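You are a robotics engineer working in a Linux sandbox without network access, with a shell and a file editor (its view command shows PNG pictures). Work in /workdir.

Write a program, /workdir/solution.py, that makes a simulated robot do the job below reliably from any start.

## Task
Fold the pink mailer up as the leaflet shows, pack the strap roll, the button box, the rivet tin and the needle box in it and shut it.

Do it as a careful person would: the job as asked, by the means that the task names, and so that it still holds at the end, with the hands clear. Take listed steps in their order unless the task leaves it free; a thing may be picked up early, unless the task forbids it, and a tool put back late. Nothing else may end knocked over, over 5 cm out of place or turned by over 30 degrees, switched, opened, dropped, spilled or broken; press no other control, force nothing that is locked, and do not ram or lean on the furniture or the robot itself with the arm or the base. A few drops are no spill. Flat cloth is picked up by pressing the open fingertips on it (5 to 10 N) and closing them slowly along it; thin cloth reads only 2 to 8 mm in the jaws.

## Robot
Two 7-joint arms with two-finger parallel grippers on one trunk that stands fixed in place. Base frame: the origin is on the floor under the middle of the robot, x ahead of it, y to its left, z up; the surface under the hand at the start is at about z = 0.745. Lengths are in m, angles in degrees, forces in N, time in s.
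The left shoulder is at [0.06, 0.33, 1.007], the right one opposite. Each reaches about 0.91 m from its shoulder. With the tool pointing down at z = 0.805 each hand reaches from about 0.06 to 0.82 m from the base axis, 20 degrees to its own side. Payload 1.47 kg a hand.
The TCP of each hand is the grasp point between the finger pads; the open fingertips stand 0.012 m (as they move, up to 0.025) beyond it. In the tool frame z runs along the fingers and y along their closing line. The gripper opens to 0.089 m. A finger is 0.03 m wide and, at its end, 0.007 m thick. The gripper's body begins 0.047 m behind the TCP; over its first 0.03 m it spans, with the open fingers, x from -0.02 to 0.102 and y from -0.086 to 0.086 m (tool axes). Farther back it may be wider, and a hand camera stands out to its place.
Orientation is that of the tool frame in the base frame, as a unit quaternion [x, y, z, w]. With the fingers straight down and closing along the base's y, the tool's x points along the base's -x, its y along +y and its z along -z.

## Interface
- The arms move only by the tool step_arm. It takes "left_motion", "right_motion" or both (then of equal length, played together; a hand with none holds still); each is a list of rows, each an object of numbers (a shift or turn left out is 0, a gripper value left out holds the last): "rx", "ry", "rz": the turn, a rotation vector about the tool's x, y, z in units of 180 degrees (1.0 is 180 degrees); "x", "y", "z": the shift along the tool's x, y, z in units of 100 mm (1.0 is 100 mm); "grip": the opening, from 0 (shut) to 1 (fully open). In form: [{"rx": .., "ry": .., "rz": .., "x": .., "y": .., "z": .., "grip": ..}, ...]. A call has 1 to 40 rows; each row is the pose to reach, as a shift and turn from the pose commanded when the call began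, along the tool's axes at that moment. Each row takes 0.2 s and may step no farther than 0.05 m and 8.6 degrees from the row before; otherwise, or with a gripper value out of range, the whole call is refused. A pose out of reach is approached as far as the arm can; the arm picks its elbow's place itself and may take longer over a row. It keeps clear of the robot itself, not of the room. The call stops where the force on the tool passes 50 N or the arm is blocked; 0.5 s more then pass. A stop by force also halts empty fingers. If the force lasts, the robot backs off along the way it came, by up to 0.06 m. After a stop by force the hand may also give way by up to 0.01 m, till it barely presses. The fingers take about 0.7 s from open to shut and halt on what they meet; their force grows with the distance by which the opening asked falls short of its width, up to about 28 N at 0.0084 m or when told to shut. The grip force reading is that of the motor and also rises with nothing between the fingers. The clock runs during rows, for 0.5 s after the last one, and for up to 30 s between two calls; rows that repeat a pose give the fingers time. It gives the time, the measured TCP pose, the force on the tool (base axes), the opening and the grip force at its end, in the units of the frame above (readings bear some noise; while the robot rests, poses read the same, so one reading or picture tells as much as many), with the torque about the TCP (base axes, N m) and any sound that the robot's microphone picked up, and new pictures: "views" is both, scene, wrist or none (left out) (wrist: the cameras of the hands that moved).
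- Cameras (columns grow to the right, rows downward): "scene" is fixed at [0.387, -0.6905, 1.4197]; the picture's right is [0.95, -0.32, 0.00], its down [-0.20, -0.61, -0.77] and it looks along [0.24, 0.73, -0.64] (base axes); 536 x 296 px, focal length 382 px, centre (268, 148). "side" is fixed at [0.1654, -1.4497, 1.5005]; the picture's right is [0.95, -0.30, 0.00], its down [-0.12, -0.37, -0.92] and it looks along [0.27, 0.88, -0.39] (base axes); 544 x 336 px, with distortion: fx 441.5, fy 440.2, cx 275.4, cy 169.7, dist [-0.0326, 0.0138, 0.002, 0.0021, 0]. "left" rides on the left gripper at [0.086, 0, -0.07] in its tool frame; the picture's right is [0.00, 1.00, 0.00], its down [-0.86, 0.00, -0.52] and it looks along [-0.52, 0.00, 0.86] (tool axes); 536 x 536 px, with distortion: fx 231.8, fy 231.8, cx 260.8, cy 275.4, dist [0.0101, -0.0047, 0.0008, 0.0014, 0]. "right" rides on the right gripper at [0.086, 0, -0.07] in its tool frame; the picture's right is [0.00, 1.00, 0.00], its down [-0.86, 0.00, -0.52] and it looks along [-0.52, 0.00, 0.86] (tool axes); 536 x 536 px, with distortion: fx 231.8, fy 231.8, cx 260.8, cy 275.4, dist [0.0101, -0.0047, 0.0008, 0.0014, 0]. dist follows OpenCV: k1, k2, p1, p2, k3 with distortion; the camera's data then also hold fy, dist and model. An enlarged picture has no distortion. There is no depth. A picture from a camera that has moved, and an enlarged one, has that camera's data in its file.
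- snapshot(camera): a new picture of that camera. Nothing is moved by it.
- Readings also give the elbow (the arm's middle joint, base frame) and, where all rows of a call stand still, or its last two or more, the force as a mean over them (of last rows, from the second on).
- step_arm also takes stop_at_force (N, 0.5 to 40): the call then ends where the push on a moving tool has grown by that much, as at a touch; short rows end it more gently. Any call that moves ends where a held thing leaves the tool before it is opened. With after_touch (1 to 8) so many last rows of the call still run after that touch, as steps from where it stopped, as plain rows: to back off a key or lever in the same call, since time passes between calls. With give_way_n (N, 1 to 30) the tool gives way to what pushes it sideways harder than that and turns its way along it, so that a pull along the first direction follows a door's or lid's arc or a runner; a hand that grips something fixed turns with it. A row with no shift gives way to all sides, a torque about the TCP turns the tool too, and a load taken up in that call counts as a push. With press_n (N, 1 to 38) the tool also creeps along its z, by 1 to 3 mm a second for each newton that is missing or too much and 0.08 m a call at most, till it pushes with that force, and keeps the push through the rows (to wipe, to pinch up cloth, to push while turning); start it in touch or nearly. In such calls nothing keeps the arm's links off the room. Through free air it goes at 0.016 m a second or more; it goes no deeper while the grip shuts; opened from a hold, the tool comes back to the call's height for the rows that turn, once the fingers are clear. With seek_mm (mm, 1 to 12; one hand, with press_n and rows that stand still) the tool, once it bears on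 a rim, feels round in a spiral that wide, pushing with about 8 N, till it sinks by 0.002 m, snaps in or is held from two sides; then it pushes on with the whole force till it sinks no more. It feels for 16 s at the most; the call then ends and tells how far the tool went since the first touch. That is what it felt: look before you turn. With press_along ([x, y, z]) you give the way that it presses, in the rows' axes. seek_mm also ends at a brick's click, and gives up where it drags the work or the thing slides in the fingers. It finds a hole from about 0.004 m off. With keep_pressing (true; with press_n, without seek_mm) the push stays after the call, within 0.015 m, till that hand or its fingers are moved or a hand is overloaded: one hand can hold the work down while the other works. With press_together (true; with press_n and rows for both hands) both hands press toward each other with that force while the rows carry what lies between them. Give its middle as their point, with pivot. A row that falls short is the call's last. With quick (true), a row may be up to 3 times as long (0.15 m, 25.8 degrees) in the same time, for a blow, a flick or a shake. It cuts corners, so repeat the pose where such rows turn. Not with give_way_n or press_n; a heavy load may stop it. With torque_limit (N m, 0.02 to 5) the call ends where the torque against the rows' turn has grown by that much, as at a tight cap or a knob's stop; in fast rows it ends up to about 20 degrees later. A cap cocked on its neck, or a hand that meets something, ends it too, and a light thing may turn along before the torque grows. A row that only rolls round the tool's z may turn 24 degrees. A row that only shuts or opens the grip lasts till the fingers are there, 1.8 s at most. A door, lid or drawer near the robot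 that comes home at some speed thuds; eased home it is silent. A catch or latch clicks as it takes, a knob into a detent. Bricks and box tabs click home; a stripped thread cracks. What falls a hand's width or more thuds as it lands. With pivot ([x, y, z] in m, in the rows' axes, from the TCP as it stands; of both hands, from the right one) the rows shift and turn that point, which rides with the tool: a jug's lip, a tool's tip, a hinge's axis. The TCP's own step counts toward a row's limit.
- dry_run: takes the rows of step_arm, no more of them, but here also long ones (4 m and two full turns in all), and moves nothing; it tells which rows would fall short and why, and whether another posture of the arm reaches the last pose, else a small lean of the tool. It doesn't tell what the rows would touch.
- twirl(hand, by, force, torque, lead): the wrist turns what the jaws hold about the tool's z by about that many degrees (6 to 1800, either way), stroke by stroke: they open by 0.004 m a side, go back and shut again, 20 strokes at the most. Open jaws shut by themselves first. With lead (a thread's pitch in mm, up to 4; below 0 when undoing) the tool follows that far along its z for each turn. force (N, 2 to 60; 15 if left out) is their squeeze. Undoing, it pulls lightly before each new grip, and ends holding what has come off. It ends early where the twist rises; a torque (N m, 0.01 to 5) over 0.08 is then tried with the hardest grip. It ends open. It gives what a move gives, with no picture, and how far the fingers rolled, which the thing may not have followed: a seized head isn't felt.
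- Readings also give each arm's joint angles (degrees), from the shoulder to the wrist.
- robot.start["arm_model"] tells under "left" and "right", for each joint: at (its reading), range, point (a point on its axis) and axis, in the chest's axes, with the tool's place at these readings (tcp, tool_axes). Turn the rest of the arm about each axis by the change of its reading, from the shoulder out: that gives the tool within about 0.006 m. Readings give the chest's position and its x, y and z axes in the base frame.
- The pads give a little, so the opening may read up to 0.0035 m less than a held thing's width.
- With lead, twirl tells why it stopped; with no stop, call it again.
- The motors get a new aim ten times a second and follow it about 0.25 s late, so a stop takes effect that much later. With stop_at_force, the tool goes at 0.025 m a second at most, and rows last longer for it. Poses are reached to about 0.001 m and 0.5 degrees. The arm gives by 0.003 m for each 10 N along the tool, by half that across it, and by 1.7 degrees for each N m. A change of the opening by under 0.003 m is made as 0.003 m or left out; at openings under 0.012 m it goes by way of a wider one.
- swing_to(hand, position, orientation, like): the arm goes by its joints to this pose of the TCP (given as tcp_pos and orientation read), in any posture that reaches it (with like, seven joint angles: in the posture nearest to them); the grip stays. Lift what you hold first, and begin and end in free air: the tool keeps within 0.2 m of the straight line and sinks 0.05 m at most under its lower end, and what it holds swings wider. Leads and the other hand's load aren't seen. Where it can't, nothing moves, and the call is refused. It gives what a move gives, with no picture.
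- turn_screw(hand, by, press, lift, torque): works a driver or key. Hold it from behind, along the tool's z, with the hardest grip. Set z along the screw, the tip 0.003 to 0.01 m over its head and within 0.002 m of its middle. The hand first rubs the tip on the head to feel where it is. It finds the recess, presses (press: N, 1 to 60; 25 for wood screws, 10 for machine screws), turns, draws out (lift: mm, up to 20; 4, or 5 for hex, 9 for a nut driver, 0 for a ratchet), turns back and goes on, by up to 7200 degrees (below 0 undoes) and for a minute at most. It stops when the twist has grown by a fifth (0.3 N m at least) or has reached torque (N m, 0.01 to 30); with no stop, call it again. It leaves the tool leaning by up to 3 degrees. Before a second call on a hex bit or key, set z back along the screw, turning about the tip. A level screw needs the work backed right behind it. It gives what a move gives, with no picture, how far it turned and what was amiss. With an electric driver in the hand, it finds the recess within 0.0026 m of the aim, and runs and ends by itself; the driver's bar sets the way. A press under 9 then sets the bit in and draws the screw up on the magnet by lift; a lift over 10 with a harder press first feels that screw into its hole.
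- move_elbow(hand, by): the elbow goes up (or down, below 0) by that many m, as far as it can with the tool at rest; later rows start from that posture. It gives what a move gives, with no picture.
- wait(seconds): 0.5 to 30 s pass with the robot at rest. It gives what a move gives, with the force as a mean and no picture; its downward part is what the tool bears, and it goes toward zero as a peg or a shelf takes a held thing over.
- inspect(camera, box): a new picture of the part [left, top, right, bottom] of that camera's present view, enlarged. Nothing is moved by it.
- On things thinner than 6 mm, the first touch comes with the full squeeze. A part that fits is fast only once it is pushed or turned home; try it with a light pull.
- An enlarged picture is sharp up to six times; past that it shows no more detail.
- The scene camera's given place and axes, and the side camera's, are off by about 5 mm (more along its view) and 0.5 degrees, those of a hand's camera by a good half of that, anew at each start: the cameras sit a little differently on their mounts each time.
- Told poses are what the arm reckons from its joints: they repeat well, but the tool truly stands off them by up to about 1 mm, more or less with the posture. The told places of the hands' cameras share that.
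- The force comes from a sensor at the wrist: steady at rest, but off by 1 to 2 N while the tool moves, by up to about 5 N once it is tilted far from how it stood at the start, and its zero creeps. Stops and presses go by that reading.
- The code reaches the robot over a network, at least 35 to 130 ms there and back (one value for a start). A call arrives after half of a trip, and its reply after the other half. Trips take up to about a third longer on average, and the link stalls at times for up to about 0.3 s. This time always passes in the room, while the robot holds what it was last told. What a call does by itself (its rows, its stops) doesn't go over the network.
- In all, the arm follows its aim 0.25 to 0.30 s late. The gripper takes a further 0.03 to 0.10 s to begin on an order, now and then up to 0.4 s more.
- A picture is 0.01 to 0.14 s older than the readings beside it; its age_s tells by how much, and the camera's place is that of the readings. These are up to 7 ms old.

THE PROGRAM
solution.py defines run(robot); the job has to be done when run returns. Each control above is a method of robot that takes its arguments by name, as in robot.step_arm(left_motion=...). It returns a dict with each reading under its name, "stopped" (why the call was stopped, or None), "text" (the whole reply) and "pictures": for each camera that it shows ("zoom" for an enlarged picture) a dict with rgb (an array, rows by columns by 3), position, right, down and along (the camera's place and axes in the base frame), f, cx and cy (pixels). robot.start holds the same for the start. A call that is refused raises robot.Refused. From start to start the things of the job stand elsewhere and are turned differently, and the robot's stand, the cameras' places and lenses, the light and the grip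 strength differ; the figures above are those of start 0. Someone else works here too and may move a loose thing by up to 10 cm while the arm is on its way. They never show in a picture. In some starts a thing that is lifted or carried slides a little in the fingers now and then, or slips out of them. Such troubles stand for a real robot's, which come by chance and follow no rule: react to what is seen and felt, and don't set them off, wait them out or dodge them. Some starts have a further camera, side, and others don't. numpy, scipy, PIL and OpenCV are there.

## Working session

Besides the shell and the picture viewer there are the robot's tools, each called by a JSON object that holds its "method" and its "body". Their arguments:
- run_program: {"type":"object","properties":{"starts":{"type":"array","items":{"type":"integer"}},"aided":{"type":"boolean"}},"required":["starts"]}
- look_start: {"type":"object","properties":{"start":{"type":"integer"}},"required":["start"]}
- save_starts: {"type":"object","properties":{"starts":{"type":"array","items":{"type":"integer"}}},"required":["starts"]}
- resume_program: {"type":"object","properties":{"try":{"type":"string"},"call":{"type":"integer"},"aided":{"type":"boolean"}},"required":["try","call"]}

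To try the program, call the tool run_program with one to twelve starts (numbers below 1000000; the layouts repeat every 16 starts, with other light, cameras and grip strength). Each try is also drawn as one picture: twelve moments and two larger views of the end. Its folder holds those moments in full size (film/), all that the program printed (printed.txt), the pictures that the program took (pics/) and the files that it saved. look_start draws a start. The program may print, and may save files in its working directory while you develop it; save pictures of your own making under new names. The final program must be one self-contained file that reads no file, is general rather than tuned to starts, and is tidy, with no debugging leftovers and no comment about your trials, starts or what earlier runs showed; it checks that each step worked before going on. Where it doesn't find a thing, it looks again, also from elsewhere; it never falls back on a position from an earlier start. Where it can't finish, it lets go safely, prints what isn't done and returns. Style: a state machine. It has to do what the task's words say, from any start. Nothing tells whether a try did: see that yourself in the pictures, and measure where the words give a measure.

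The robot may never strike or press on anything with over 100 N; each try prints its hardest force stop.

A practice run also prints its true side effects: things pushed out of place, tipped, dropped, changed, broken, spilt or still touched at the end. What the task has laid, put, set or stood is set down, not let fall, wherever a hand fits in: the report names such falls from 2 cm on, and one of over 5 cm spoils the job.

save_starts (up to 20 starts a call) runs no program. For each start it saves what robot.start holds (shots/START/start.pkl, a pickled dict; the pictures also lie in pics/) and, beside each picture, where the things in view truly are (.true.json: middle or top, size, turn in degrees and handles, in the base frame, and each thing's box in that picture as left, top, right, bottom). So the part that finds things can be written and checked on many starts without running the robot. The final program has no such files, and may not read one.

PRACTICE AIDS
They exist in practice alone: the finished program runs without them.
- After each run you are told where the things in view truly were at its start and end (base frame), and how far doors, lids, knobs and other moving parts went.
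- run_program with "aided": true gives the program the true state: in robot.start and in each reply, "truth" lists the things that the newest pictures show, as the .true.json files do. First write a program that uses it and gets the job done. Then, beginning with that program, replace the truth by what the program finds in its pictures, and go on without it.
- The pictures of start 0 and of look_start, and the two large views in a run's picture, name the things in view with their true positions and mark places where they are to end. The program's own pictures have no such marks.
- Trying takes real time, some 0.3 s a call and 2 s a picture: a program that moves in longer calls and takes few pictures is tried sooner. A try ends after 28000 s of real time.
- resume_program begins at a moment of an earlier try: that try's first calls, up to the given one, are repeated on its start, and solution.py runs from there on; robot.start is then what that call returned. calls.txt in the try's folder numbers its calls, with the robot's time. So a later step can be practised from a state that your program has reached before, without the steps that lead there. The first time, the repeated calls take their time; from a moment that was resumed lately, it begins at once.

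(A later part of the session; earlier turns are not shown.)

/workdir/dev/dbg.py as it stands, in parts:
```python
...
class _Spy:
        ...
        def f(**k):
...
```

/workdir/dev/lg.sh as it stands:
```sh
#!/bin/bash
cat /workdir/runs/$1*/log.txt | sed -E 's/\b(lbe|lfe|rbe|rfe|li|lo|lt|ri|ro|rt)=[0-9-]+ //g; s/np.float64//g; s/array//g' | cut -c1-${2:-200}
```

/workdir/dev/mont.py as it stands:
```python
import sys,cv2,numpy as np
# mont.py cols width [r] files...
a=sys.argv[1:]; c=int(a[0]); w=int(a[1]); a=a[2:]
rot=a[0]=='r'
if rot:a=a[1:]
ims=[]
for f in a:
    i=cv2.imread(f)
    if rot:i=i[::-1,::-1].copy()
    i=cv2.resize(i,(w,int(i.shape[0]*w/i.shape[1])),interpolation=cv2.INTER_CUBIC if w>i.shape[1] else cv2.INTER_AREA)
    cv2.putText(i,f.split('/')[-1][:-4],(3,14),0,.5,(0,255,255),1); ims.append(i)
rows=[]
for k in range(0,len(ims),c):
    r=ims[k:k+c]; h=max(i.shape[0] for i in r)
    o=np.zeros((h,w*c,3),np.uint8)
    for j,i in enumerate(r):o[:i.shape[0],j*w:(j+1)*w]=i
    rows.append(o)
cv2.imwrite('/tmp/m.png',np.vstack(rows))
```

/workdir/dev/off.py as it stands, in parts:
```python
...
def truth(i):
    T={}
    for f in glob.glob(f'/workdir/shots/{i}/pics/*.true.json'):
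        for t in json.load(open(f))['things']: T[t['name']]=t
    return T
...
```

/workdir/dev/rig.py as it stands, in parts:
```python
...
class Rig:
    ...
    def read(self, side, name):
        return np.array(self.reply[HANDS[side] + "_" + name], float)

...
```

```bash
cd /workdir; for r in 1 2; do awk '/== ears/{p=1} /TROUBLE/{if(p){print;exit}} p' runs/058_start$r/log.txt | grep -v doubt | sed -E 's/\b(lbe|lfe|li|lo|lt)=[0-9-]+ //g; s/np.float64//g; s/array//g' | cut -c1-170 | tail -22; echo; done
```

```text
148 SEEN 458.5 11.5 y4.6 b=78 f=88 rbe=81 rfe=91 mis 0.01 | b=69 f=88 rfe=88 | 457 16 747 y5 t0 | L -0.3 -0.4 3.6 R 0.1 0.2 0.0 
156 SEEN 459.7 17.6 y4.9 b=70 f=77 rbe=81 rfe=91 mis 0.00 | f=77 rbe=81 rfe=88 | 459 16 746 y5 t0 | L 0.2 0.0 0.1 R -0.1 -0.1 0.3 
160 SEEN 464.1 18.6 y5.0 b=71 f=87 rbe=81 rfe=91 mis 0.00 | b=70 f=88 rbe=81 rfe=88 | 463 17 747 y5 t0 | L 0.2 0.1 0.1 R -0.5 0.2 1.1 
181 SEEN 463.0 16.8 y4.6 b=67 f=88 rbe=81 rfe=91 mis 0.00 | b=68 f=88 rbe=80 rfe=88 | 463 17 747 y5 t0 | L 0.0 -0.1 -0.3 R -0.2 0.5 0.4 
== sides 180.9
184 SEEN 463.5 17.3 y4.7 b=71 f=88 rbe=81 rfe=91 mis 0.00 | b=68 f=88 rbe=80 rfe=88 | 463 17 747 y5 t0 | L 0.2 0.2 0.2 R 0.0 0.3 0.1 
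201 righted | b=86 f=88 rbe=80 rfe=88 Z b=32 rbe=32 | 463 16 747 y5 t0 | L 0.2 0.0 0.1 R 0.1 -0.3 0.2 
210 rolled | b=84 f=88 rbe=80 rfe=88 | 463 17 747 y5 t0 | L 0.4 -0.8 1.8 R 0.0 1.3 -1.0 
212 squeezed w 19.2 | f=88 rbe=80 rfe=88 | 463 16 746 y4 t0 | L -1.5 -2.5 10.2 R 0.2 0.9 -2.3 
215 squeezed w 9.6 | f=88 rbe=80 rfe=88 | 463 15 747 y4 t0 | L -0.5 1.6 2.6 R 0.7 -2.1 0.2 
217 dragged | f=88 rbe=80 rfe=88 | 463 15 747 y4 t0 | L -7.7 5.9 23.3 R 1.3 -2.1 0.0 
222 pressed | f=88 rbe=80 rfe=88 | 463 16 747 y4 t0 | L -8.2 6.5 26.7 R 1.8 -1.4 -2.0 heard: click, click
224 SEEN 462.6 16.6 y3.7 b=89 f=89 rbe=78 rfe=91 mis 0.00 | b=88 f=88 rbe=80 rfe=88 | 463 16 747 y5 t0 | L 0.2 -0.1 0.3 R 0.0 -0.1 0.2 
229 SEEN 462.2 10.9 y4.8 b=88 f=89 rbe=81 rfe=89 mis 0.00 | f=88 rfe=88 | 463 16 746 y5 t0 | L 0.3 0.3 0.2 R -0.1 0.1 0.4 
234 SEEN 460.8 10.5 y5.1 b=89 f=89 rbe=82 rfe=89 mis 0.00 | b=88 f=89 rfe=88 | 461 16 748 y5 t1 | L 0.4 0.3 0.0 R -0.2 0.1 0.5 
254 rolled | f=88 rbe=90 rfe=90 ri=6 ro=90 rt=89 | 461 17 747 y5 t0 | L -1.0 1.6 1.9 R 2.6 -2.2 6.5 
256 squeezed w 33.2 | f=88 rbe=89 rfe=89 ri=7 ro=87 rt=97 | 461 17 747 y5 t0 | L -0.4 0.7 2.5 R 0.8 4.8 13.7 
259 squeezed w 34.0 | f=88 rbe=89 rfe=89 ri=9 ro=88 rt=99 | 461 15 747 y4 t0 | L -1.0 -3.0 1.3 R 2.0 6.1 7.3 
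262 squeezed w 34.0 | f=88 rbe=89 rfe=89 ri=9 ro=88 rt=99 | 460 15 747 y4 t0 | L -1.4 -2.8 1.3 R 2.0 6.0 7.2 
265 squeezed w 34.0 | f=88 rbe=89 rfe=89 ri=9 ro=88 rt=99 | 460 15 747 y4 t0 | L -1.3 -2.7 1.3 R 1.9 5.9 7.2 
268 squeezed w 34.0 | f=88 rbe=89 rfe=89 ri=9 ro=88 rt=99 | 460 15 747 y4 t0 | L -1.3 -2.8 1.0 R 1.9 6.0 7.1 
270 TROUBLE the tabs of a side wall do not click in | f=88 rbe=90 rfe=90 ri=9 ro=88 rt=99 | 460 16 747 y4 t0 | L -1.2 -1.9 1.2 R 2.0 -1.7 7.8 

148 SEEN 489.4 29.3 y5.8 b=78 f=88 rbe=81 rfe=89 mis 0.01 | b=73 f=88 rfe=88 | 488 33 747 y6 t0 | L 0.1 0.3 0.4 R -0.1 0.3 0.2 
154 SEEN 488.1 33.9 y6.1 b=73 f=77 rbe=81 rfe=89 mis 0.00 | f=77 rbe=81 rfe=88 | 489 33 746 y6 t0 | L 0.4 -0.3 0.0 R 0.4 -0.1 -0.4 
159 SEEN 487.8 34.3 y6.3 b=74 f=88 rbe=81 rfe=89 mis 0.00 | b=73 f=88 rbe=81 rfe=88 | 489 33 747 y6 t0 | L 0.2 -0.2 0.1 R 0.1 -0.2 3.2 
180 SEEN 488.6 32.5 y6.6 b=69 f=89 rbe=81 rfe=89 mis 0.00 | b=70 f=88 rbe=81 rfe=88 | 488 32 747 y6 t0 | L 0.4 0.0 0.3 R -0.3 0.9 3.5 
== sides 180.0
184 SEEN 486.2 33.1 y6.0 b=70 f=89 rbe=81 rfe=89 mis 0.00 | b=70 f=88 rbe=81 rfe=88 | 488 32 746 y6 t0 | L 0.2 -0.1 -0.1 R 0.4 0.4 1.9 
201 righted | b=87 f=88 rbe=81 rfe=88 Z b=32 rbe=32 | 488 33 747 y6 t0 | L 0.8 1.2 0.6 R 0.2 0.6 2.6 
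210 rolled | b=86 f=88 rbe=81 rfe=88 | 488 33 747 y6 t0 | L -1.0 -0.6 2.0 R 0.0 1.7 2.0 
212 squeezed w 19.5 | f=88 rbe=81 rfe=88 | 489 33 746 y6 t0 | L -1.6 -1.3 11.0 R 0.6 2.8 0.8 
215 squeezed w 9.6 | f=88 rbe=81 rfe=88 | 489 32 747 y6 t0 | L -0.4 0.7 3.5 R 0.9 -0.9 1.3 
217 dragged | f=88 rbe=81 rfe=88 | 489 32 746 y6 t0 | L -7.6 5.5 21.7 R 1.6 -1.9 0.5 heard: click, click
222 pressed | f=88 rbe=81 rfe=88 | 488 32 746 y6 t0 | L -9.7 5.9 27.0 R 1.9 -1.2 0.9 
224 SEEN 490.1 33.4 y5.9 b=76 f=88 rbe=93 rfe=89 mis 0.01 | b=88 f=88 rbe=81 rfe=88 | 488 33 747 y6 t0 | L 0.0 -0.1 0.1 R -0.6 -0.8 2.7 
229 SEEN 489.0 28.2 y6.3 b=63 f=90 rbe=84 rfe=90 mis 0.02 | f=88 rfe=88 | 488 33 746 y6 t0 | L -0.1 0.6 0.2 R 0.0 0.1 0.0 
234 SEEN 490.6 28.8 y6.4 b=60 f=89 rbe=86 rfe=90 mis 0.02 | b=88 f=90 rfe=88 | 489 34 748 y7 t1 | L 0.0 0.9 0.7 R 0.4 0.1 -0.2 
253 rolled | f=89 rbe=90 rfe=90 ri=60 ro=90 rt=100 | 488 32 747 y6 t0 | L -0.3 -2.5 2.0 R 2.0 2.3 16.5 
255 squeezed w 43.2 | f=89 rbe=90 rfe=90 ri=63 ro=89 rt=98 | 487 30 747 y6 t0 | L -0.3 -5.4 2.1 R 2.4 13.0 15.6 
258 squeezed w 45.9 | f=89 rbe=90 rfe=90 ri=63 ro=89 rt=98 | 485 27 747 y5 t0 | L -2.1 -8.6 1.2 R 2.0 12.3 5.1 
261 squeezed w 47.1 | f=89 rbe=90 rfe=90 ri=63 ro=89 rt=98 | 484 25 747 y5 t0 | L -2.8 -10.4 1.1 R 2.8 12.2 0.7 
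265 squeezed w 47.1 | f=89 rbe=90 rfe=90 ri=63 ro=89 rt=98 | 484 25 747 y5 t1 | L -2.8 -10.6 0.8 R 2.8 11.7 0.0 
268 squeezed w 47.1 | f=89 rbe=90 rfe=90 ri=63 ro=89 rt=98 | 484 24 747 y5 t1 | L -2.6 -11.1 0.5 R 2.0 12.3 0.0 
269 TROUBLE the tabs of a side wall do not click in | f=89 rbe=90 rfe=90 ri=63 ro=89 rt=98 | 484 27 747 y5 t0 | L -3.8 -6.7 1.8 R 3.7 7.5 -0.2 
```

```bash
cd /workdir; cat > dev/errs.py <<'E'
import sys,re,glob,numpy as np
for run in sorted(glob.glob(f'/workdir/runs/{sys.argv[1]}*'),key=lambda r:int(r.split('start')[-1])):
    n=0; out=[]; st=''
    for l in open(run+'/log.txt'):
        if l.startswith('=='): st=l.split()[1]
        if ' SEEN ' in l:
            n+=1; p=l.split('|'); a=p[0].split(); t=p[2].split()
            cams=''.join(sorted(f.split('_')[-1][0] for f in glob.glob(run+'/fit%02d_*'%n)))
            if t and n<=int(sys.argv[2]) and n>=int(sys.argv[3]): out.append('%d%s%s %.0f,%.0f'%(n,st[0],cams.upper(),float(a[2])-float(t[0]),float(a[3])-float(t[1])))
    print(run.split('start')[-1],' | '.join(out).replace('-0','0'))
E
python3 dev/errs.py 058 22 2; for r in 1 2 3 4 7 8 10 11; do python3 - $r <<'E'
import sys
m=eval(open(f'/workdir/runs/058_start{sys.argv[1]}/state_front_wall.txt').read())['model']
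print(sys.argv[1],*[' '.join('%5.2f'%m[f'{h} {n}'] for n in ("pitch", "pan", "roll", "right", "down", "along", "bleed"))+'  |' for h in('left','right')])
E
done; ls runs/058_start1/fit1[5-9]* runs/058_start1/fit2[0-1]*
```

```text
1 2sLR -1,-1 | 3fL 0,-1 | 4fL 0,-1 | 5fR 1,-4 | 6pR 1,-6 | 7bR 2,-5 | 8bLR 1,0 | 9eR 1,-6 | 10eR 2,-6 | 11eLR 2,-4 | 12eL 1,2 | 13eL 1,2 | 14eLR 0,0 | 15sL 0,0 | 16sLR 0,1 | 17sR -1,-5 | 18sR 0,-6 | 19rLR 1,0 | 20sR 0,-2 | 21sR 0,-3 | 22rLR -1,0
2 2sLR 1,0 | 3fL 0,1 | 4fL 0,2 | 5fR 1,-4 | 6pR 1,-5 | 7bR 2,-4 | 8bLR 4,-2 | 9eR 2,-5 | 10eR 1,-5 | 11eLR 1,-4 | 12eL -1,1 | 13eL -1,1 | 14eLR 1,0 | 15sL -2,1 | 16sLR 2,0 | 17sR 1,-5 | 18sR 2,-5 | 19rLR 1,0 | 20sR 3,-2 | 21sR 2,-3 | 22rLR -2,0
3 2sLR 2,0 | 3fL 1,0 | 4fL 0,-1 | 5fR 4,0 | 6pR 5,-2 | 7bR 4,-2 | 8bLR 3,0 | 9eR 4,-3 | 10eR 4,-2 | 11eLR 3,-2 | 12eL 1,1 | 13eL 2,1 | 14eLR 2,0 | 15sL 0,1 | 16sLR 2,1 | 17sR 2,-2 | 18sR 2,-2 | 19sLR 1,-2 | 20sR 2,-2 | 21sL 2,1 | 22sR 4,-1
4 2sLR 1,-1 | 3fL 0,0 | 4fL 0,1 | 5fR -1,-2 | 6pR -2,-4 | 7bR -1,-3 | 8bLR 0,0 | 9eR 0,-4 | 10eR -1,-3 | 11eLR 0,-2 | 12eL 0,2 | 13eL 0,2 | 14eLR 0,0 | 15sL 0,2 | 16sLR 0,1 | 17sR -3,-3 | 18sR -2,-3 | 19sLR -1,-2 | 20sR -3,-2 | 21sL 0,1 | 22sR -2,-3
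7 2sLR 0,0 | 3fL 0,0 | 4fL 0,0 | 5fR 4,2 | 6pR 4,0 | 7bR 5,0 | 8bLR 3,0 | 9eR 5,0 | 10eR 4,0 | 11eLR 2,0 | 12eL 0,0 | 13eL 1,1 | 14eLR 1,0 | 15sL 0,1 | 16sLR 1,0 | 17sR 3,0 | 18sR 3,1 | 19sLR 1,2 | 20sR 4,2 | 21sL 2,0 | 22sR 4,2
8 2sLR 0,0 | 3fL 0,0 | 4rLR 1,0 | 5fL 0,1 | 6fL 0,1 | 7fR 3,0 | 8pR 3,-2 | 9bR 3,-1 | 10bLR 1,0 | 11eR 2,-1 | 12eR 3,-1 | 13eLR 1,0 | 14eL -1,1 | 15eL -1,2 | 16eLR 2,2 | 17sL -1,1 | 18sLR 1,1 | 19sR 2,-1 | 20sR 2,-1 | 21sLR -1,0 | 22sR 2,0
10 2sLR 0,0 | 3fL -1,0 | 4fL -1,0 | 5fR -1,0 | 6pR 0,-2 | 7bR 0,-2 | 8bLR 0,-1 | 9eR -1,-2 | 10eR 0,-2 | 11eLR 0,-2 | 12eL 0,0 | 13eL 0,0 | 14eLR 0,0 | 15sL -1,-1 | 16sLR 0,-1 | 17sR -1,-2 | 18sR -2,-2 | 19sLR -3,-1 | 20sR -2,-1 | 21sL 0,-2 | 22sR -2,-1
11 2sLR 0,1 | 3fL 1,1 | 4fL 0,1 | 5fR 0,2 | 6pR 1,2 | 7bR 1,2 | 8bLR 1,3 | 9eR 0,2 | 10eR 0,2 | 11eLR 0,2 | 12eL 1,2 | 13eL 1,2 | 14eLR 0,2 | 15sL 1,2 | 16sLR -1,2 | 17sR 0,2 | 18sR -1,2 | 19sLR 0,2 | 20sR -1,2 | 21sL 0,2 | 22rLR 0,2
1  0.59 -0.24  0.15  1.34  0.82 -1.15 -0.01  |  0.05  0.13  0.28  3.85 -1.59  0.14 -0.24  |
2 -0.19  0.25 -0.01 -0.80  1.90  6.06 -0.28  | -0.32 -0.30 -0.19  0.12 -0.79  2.37 -0.20  |
3  0.16 -0.33  0.20  0.90 -2.00 -2.22 -0.20  | -0.46 -0.15  0.09  1.13  0.29  0.51 -0.39  |
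4 -0.34 -0.25  0.27  0.60  0.43  3.62 -0.60  | -0.27  0.27 -0.02 -0.02  2.63  2.47 -0.50  |
7  0.11  0.03  0.03 -0.48 -0.72  2.56 -0.40  |  0.10 -0.26  0.46 -2.51 -0.33  8.13 -0.29  |
8 -0.17  0.34 -0.04 -2.18  1.44  9.49 -0.56  | -0.15  0.13  0.06  0.87 -0.78  3.72 -0.32  |
10 -0.08  0.20  0.21 -1.97 -1.26  5.27 -0.58  |  0.30  0.25 -0.05  1.09  1.88  3.78 -0.51  |
11  0.15 -0.28  0.36  0.12  1.66 -4.74 -0.18  |  0.22  0.01 -0.16 -1.36 -2.81  4.51 -0.49  |
runs/058_start1/fit15_left.jpg
runs/058_start1/fit16_left.jpg
runs/058_start1/fit16_right.jpg
runs/058_start1/fit17_right.jpg
runs/058_start1/fit18_right.jpg
runs/058_start1/fit19_left.jpg
runs/058_start1/fit19_right.jpg
runs/058_start1/fit20_right.jpg
runs/058_start1/fit21_right.jpg
```

```bash
cd /workdir; dev/lg.sh 058_start8 150 | head -22; dev/lg.sh 058_start8 190 | grep -E "item" | sed -E 's/\|.*//' ; dev/lg.sh 058_start11 230 | awk '/== pack/{p=1} p' | sed -E 's/\|.*\| L/ L/' | sed -n 14,42p
```

```text
== survey 0.0
5 SEEN 440.8 -46.2 y-13.1  mis 0.01 |  | 445 -45 746 y-14 t0 | L 0.0 0.2 -0.3 R -0.2 0.0 0.2 
5 SEEN 445.2 -45.3 y-13.6  mis 0.00 |  | 445 -45 746 y-14 t0 | L 0.0 0.2 -0.3 R -0.2 0.0 0.2 
5 goal [495.        -21.2932263 745.       ] 300.0 |  | 445 -45 746 y-14 t0 | L 0.0 0.2 -0.3 R -0.2 0.0 0.2 
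== front_wall 5.3
13 doubt [('front', -1, -1)] 44 44 |  | 445 -45 746 y-14 t0 | L 0.2 0.0 0.1 R 0.1 0.2 -0.4 
13 SEEN 444.9 -44.7 y-13.5 f=-1 mis 0.00 |  | 445 -45 746 y-14 t0 | L 0.2 0.0 0.1 R 0.1 0.2 -0.4 
17 level 0.1 |  | 445 -45 746 y-14 t0 | L -0.5 0.7 3.3 R -0.3 0.2 0.0 
26 edge [23.6 -1.   2.6][-1.6 -0.2  4. ] |  | 445 -45 746 y-14 t0 | L -1.6 0.2 4.0 R 5.0 -2.4 25.7 
26 TROUBLE the front wall's edge was not felt |  | 445 -45 746 y-14 t0 | L -1.6 0.2 4.0 R 5.0 -2.4 25.7 
== recover 25.9
42 doubt [('front', 0, 0)] 179 181 |  | 440 -47 746 y-14 t0 | L -0.1 -0.2 0.4 R -0.3 -0.4 -0.1 
42 SEEN 440.8 -46.9 y-13.2 f=0 mis 0.00 |  | 440 -47 746 y-14 t0 | L -0.1 -0.2 0.4 R -0.3 -0.4 -0.1 
== front_wall 41.7
47 SEEN 440.3 -46.4 y-13.3 f=-1 mis 0.00 |  | 440 -47 746 y-14 t0 | L 0.1 0.2 -0.1 R -0.6 0.3 0.0 
51 level -0.6 |  | 440 -47 746 y-14 t0 | L -1.9 0.7 6.4 R -0.5 0.2 0.0 
60 edge [ 2.5 -0.  -1.8][-12.    1.9   5.2] |  | 441 -47 746 y-14 t0 | L -11.2 4.6 5.2 R 4.9 -2.7 26.6 
66 doubt [('front', 22, 22)] 36 36 | f=21 | 441 -47 746 y-14 t0 | L -0.1 0.2 -0.1 R 3.8 -3.0 27.5 
66 SEEN 440.5 -45.8 y-13.5 f=22 mis 0.00 | f=21 | 441 -47 746 y-14 t0 | L -0.1 0.2 -0.1 R 3.8 -3.0 27.5 
75 doubt [('front', 86, 87)] 137 122 | f=88 | 443 -46 747 y-13 t0 | L 1.4 0.0 1.4 R -0.4 0.1 0.0 
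75 SEEN 446.0 -46.3 y-13.5 f=86 mis 0.00 | f=88 | 443 -46 747 y-13 t0 | L 1.4 0.0 1.4 R -0.4 0.1 0.0 
== place 75.0
303 item button box (([459.5, 272.3, 750. ]), 15) e 1.7[[0.46, 0.272, 0.759]] 
304 item button box (([459.4, 272.3, 750. ]), 16) e 1.5[[0.46, 0.272, 0.759]] 
333 item needle box (([ 469. , -317.6,  750. ]), 5) e 0.5[[0.468, -0.319, 0.758]] 
334 item needle box (([ 469.2, -318.4,  750. ]), 5) e 1.1[[0.468, -0.319, 0.758]] 
359 item strap roll (([546.1, 301.5, 750. ]), -14) e 0.3[[0.546, 0.301, 0.76]] 
361 item strap roll (([545.7, 301.1, 750. ]), 1) e 0.6[[0.546, 0.301, 0.76]] 
388 item rivet tin (([ 555.3, -310.7,  750. ]), -2) e 0.3[[0.555, -0.311, 0.759]] 
390 item rivet tin (([ 554.2, -309.5,  750. ]), -12) e 0.3[[0.555, -0.311, 0.759]] 
307 set down 0.8 w 30.0  L -0.2 0.5 -0.1 R 0.5 0.2 0.6 
== pack 311.8
== fetch 311.8
317 item strap roll (([540.5, 231.8, 750. ]), 13) e 0.6[[0.541, 0.231, 0.76]]  L 0.1 0.4 0.4 R 0.7 0.4 -0.1 
318 item strap roll (([540.1, 231.4, 750. ]), -5) e 0.6[[0.541, 0.231, 0.76]]  L -0.1 0.3 -0.2 R 0.5 0.3 -0.3 
323 TROUBLE the strap roll is not in the jaws  L -0.1 0.1 -0.1 R 0.4 0.4 -0.3 
== recover 322.7
335 doubt [('front', 90, 90), ('back', 89, 89)] 199 199  L 0.4 0.0 -0.3 R 0.1 0.5 -0.2 
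335 SEEN 485.8 -113.4 y5.9 b=89 f=90 mis 0.00  L 0.4 0.0 -0.3 R 0.1 0.5 -0.2 
== pack 335.4
== fetch 335.4
347 item strap roll (([456. , 239.6, 750. ]), 15) e 0.5[[0.456, 0.239, 0.76]]  L -0.1 0.1 0.0 R 0.1 0.3 -0.2 
349 item strap roll (([456. , 239.8, 750. ]), 0) e 0.6[[0.456, 0.239, 0.76]]  L 0.6 0.2 0.1 R 0.1 0.2 0.1 
== stow 354.5
357 SEEN 485.7 -113.1 y5.9 b=89 f=89 mis 0.00  L 0.3 0.5 0.1 R 0.3 0.6 -0.5 
365 set down 0.1 w 52.1  L 0.4 -0.4 0.4 R 0.3 0.3 -0.1 
== pack 371.7
== fetch 371.7
379 item rivet tin (([ 565.1, -478.4,  750. ]), -2) e 0.4[[0.566, -0.48, 0.759]]  L -0.1 0.1 -0.5 R 0.2 0.5 0.0 
380 item rivet tin (([ 564.5, -478. ,  750. ]), -2) e 0.3[[0.566, -0.48, 0.759]]  L 0.2 0.3 -0.2 R 0.4 0.5 0.1 
== stow 386.1
388 SEEN 486.8 -114.2 y6.3 b=90 f=90 mis 0.01  L -0.1 0.1 -0.4 R 0.2 0.6 -0.4 
396 set down -0.1 w 49.6  L 0.0 0.1 -0.4 R -0.1 0.3 0.1 
== pack 400.7
== check_contents 400.7
409 in box button box [-23.6  37.9   3. ] 1.0[([-24.,  37.,  12.])]  L -0.1 0.0 -0.1 R 0.2 0.6 -0.2 
409 in box needle box [-14.9 -36.4   3. ] 2.4[([-15., -36.,  11.])]  L -0.1 0.0 -0.1 R 0.2 0.6 -0.2 
409 in box strap roll [28.  38.9  3. ] 1.0[([29., 37., 13.])]  L -0.1 0.0 -0.1 R 0.2 0.6 -0.2 
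409 in box rivet tin [ 25.5 -36.5   3. ] 5.8[([ 33., -34.,  12.])]  L -0.1 0.0 -0.1 R 0.2 0.6 -0.2 
```

```bash
cd /workdir; ls runs/058_start8/film | tr '\n' ' '; ls runs/058_start8/pics | head -8 | tr '\n' ' '; python3 dev/mont.py 4 320 $(ls runs/058_start8/film/*.png | head -8); dev/lg.sh 058_start8 60 | grep ==| tr '\n' ' '
```

```text
00_0s.png 01_26s.png 02_47s.png 03_70s.png 04_97s.png 05_146s.png 06_175s.png 07_224s.png 08_283s.png 09_356s.png 10_443s.png 11_533s.png 000_left.json 000_left.png 000_right.json 000_right.png 000_scene.json 000_scene.png 000_side.json 000_side.png == survey 0.0 == front_wall 5.3 == recover 25.9 == front_wall 41.7 == place 75.0 == back_wall 87.5 == ears 148.0 == sides 210.2 == pack 300.8 == fetch 300.8 == stow 310.3 == pack 327.3 == fetch 327.3 == stow 340.2 == pack 353.3 == fetch 353.3 == stow 367.0 == pack 381.4 == fetch 381.4 == stow 397.0 == pack 411.7 == check_contents 411.7 == wings 420.9 == tuck 470.6 == shut 495.7 
```

View /tmp/m.png

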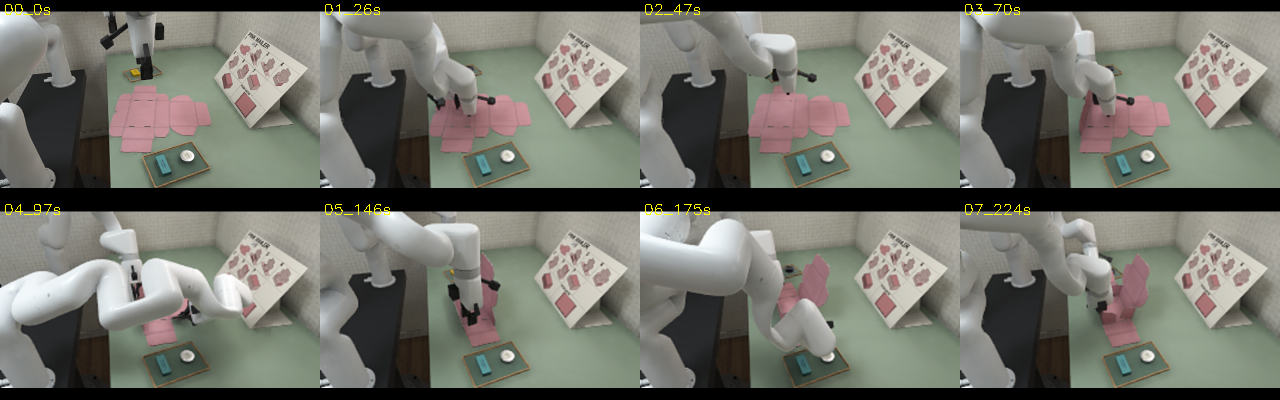

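```bash
cd /workdir; python3 dev/mont.py 3 420 runs/058_start8/film/0[789]*.png; python3 - <<'E'
import sys; sys.path.insert(0,'/workdir/dev')
from off import *
for i in range(16):
    T=truth(i); print(i,[(n[:4],[round(1000*x) for x in T[n]['centre'][:2]],round(T[n]['yaw']),[round(1000*x) for x in T[n]['size']]) for n in('trim tray','notions tray')],[round(1000*x) for x in T['pink mailer']['centre'][:2]])
E
grep -h goal runs/058*/log.txt | cut -c1-60
```

```text
5 goal [461.          23.07837439 745.        ] 246.0 |  | 4
5 goal [464.          11.84930174 745.        ] 249.0 |  | 3
5 goal [ 495.         -110.33011207  745.        ] 297.0 |  
6 goal [495.          40.12196093 745.        ] 300.0 |  | 4
4 goal [495.         -70.69890323 745.        ] 300.0 |  | 4
10 goal [495.         -55.97270302 745.        ] 399.0 |  | 
6 goal [495.         -18.20821812 745.        ] 348.0 |  | 5
5 goal [495.        -21.2932263 745.       ] 300.0 |  | 445 Traceback (most recent call last):
  File "<stdin>", line 4, in <module>
KeyError: 'trim tray'
```

View /tmp/m.png

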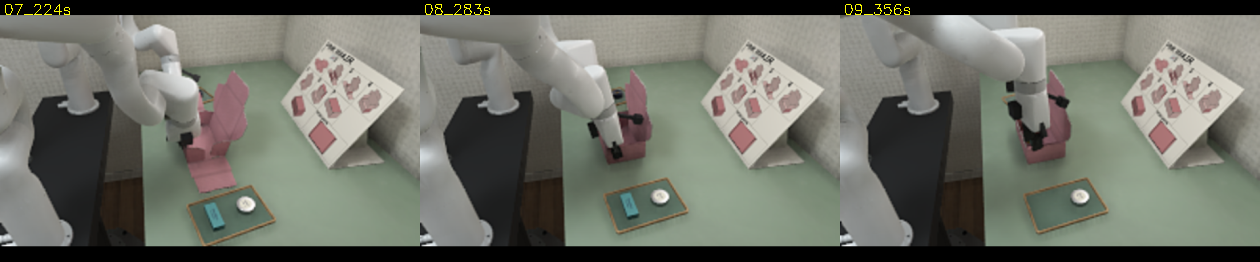

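```bash
cd /workdir; python3 - <<'E'
import sys; sys.path.insert(0,'/workdir/dev')
from off import *
for i in (0,3,8,9,10):
    T=truth(i); print(i,[(n[:4],[round(1000*x) for x in T[n]['centre']],round(T[n]['yaw']),[round(1000*x) for x in T[n]['size']]) for n in('trim tray','notions tray') if n in T])
E
grep -h -i "hoist" runs/04*/log.txt runs/05*/log.txt runs/04*/printed.txt | grep "Z " | sed -E 's/\|.* Z/ Z/' | cut -c1-120 | tail -12
```

```text
0 []
3 [('trim', [507, 276, 750], -74, [135, 200, 11])]
8 [('noti', [518, -348, 750], -80, [135, 200, 11])]
9 []
10 [('noti', [450, -316, 750], -95, [135, 200, 11])]
118 hoisted  Z li=20 ri=20 | 437 -81 765 y2 t17 | L 0.4 0.5 -0.5 R -0.2 0.3 0.6 
62 hoisted  Z b=20 rbe=20 ri=30 | 493 -54 776 y0 t6 | L -0.5 -0.1 -0.6 R 0.1 0.0 0.0 
191 hoisted  Z b=26 li=24 rbe=40 | 479 -59 770 y6 t22 | L -0.8 0.4 -0.1 R -0.3 -0.3 -0.4 
229 hoisted  Z lbe=40 li=92 ri=24 | 478 -58 769 y6 t22 | L -0.7 0.7 0.1 R -0.2 0.2 -0.3 grep: runs/04*/log.txt: No such file or directory
```

```bash
cd /workdir; ls; ls dev; wc -l dev/*.py; cat dev/mk.sh
```

```text
dev
pics
runs
shots
solution.py
start0
base.py
cam.py
clear.py
dbg.py
errs.py
exp1.py
fake.py
fakehooks.py
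fall.sh
ftrace.py
ikwall.py
ikwall2.py
job1.py
job2.py
kin.py
lg.sh
mk.sh
mont.py
off.py
old
res.py
rig.py
see.py
see2.py
sk1.py
sk2.py
sk3.py
spy.py
spy2.py
t1.py
t2.py
t3.py
t4.py
t5.py
t6.py
t7.py
t8.py
t9.py
    54 dev/base.py
    16 dev/cam.py
    62 dev/clear.py
    78 dev/dbg.py
    10 dev/errs.py
     0 dev/exp1.py
    99 dev/fake.py
     1 dev/fakehooks.py
     9 dev/ftrace.py
    28 dev/ikwall.py
    21 dev/ikwall2.py
   162 dev/job1.py
   662 dev/job2.py
    41 dev/kin.py
    18 dev/mont.py
    20 dev/off.py
     9 dev/res.py
   205 dev/rig.py
   290 dev/see.py
    48 dev/see2.py
    70 dev/sk1.py
    18 dev/sk2.py
    35 dev/sk3.py
    23 dev/spy.py
     8 dev/spy2.py
    26 dev/t1.py
    70 dev/t2.py
    32 dev/t3.py
     2 dev/t4.py
    13 dev/t5.py
     8 dev/t6.py
    29 dev/t7.py
    16 dev/t8.py
    19 dev/t9.py
  2202 total
#!/bin/bash
# mk.sh 'python body of run()'
cd /workdir; cat dev/rig.py dev/see*.py dev/job?.py dev/dbg.py dev/exp1.py > solution.py; printf '\n\ndef run(robot):\n    %s\n' "$1" >> solution.py; python3 -c "import ast;ast.parse(open('solution.py').read())"; python3 -m pyflakes solution.py 2>/dev/null | head
```

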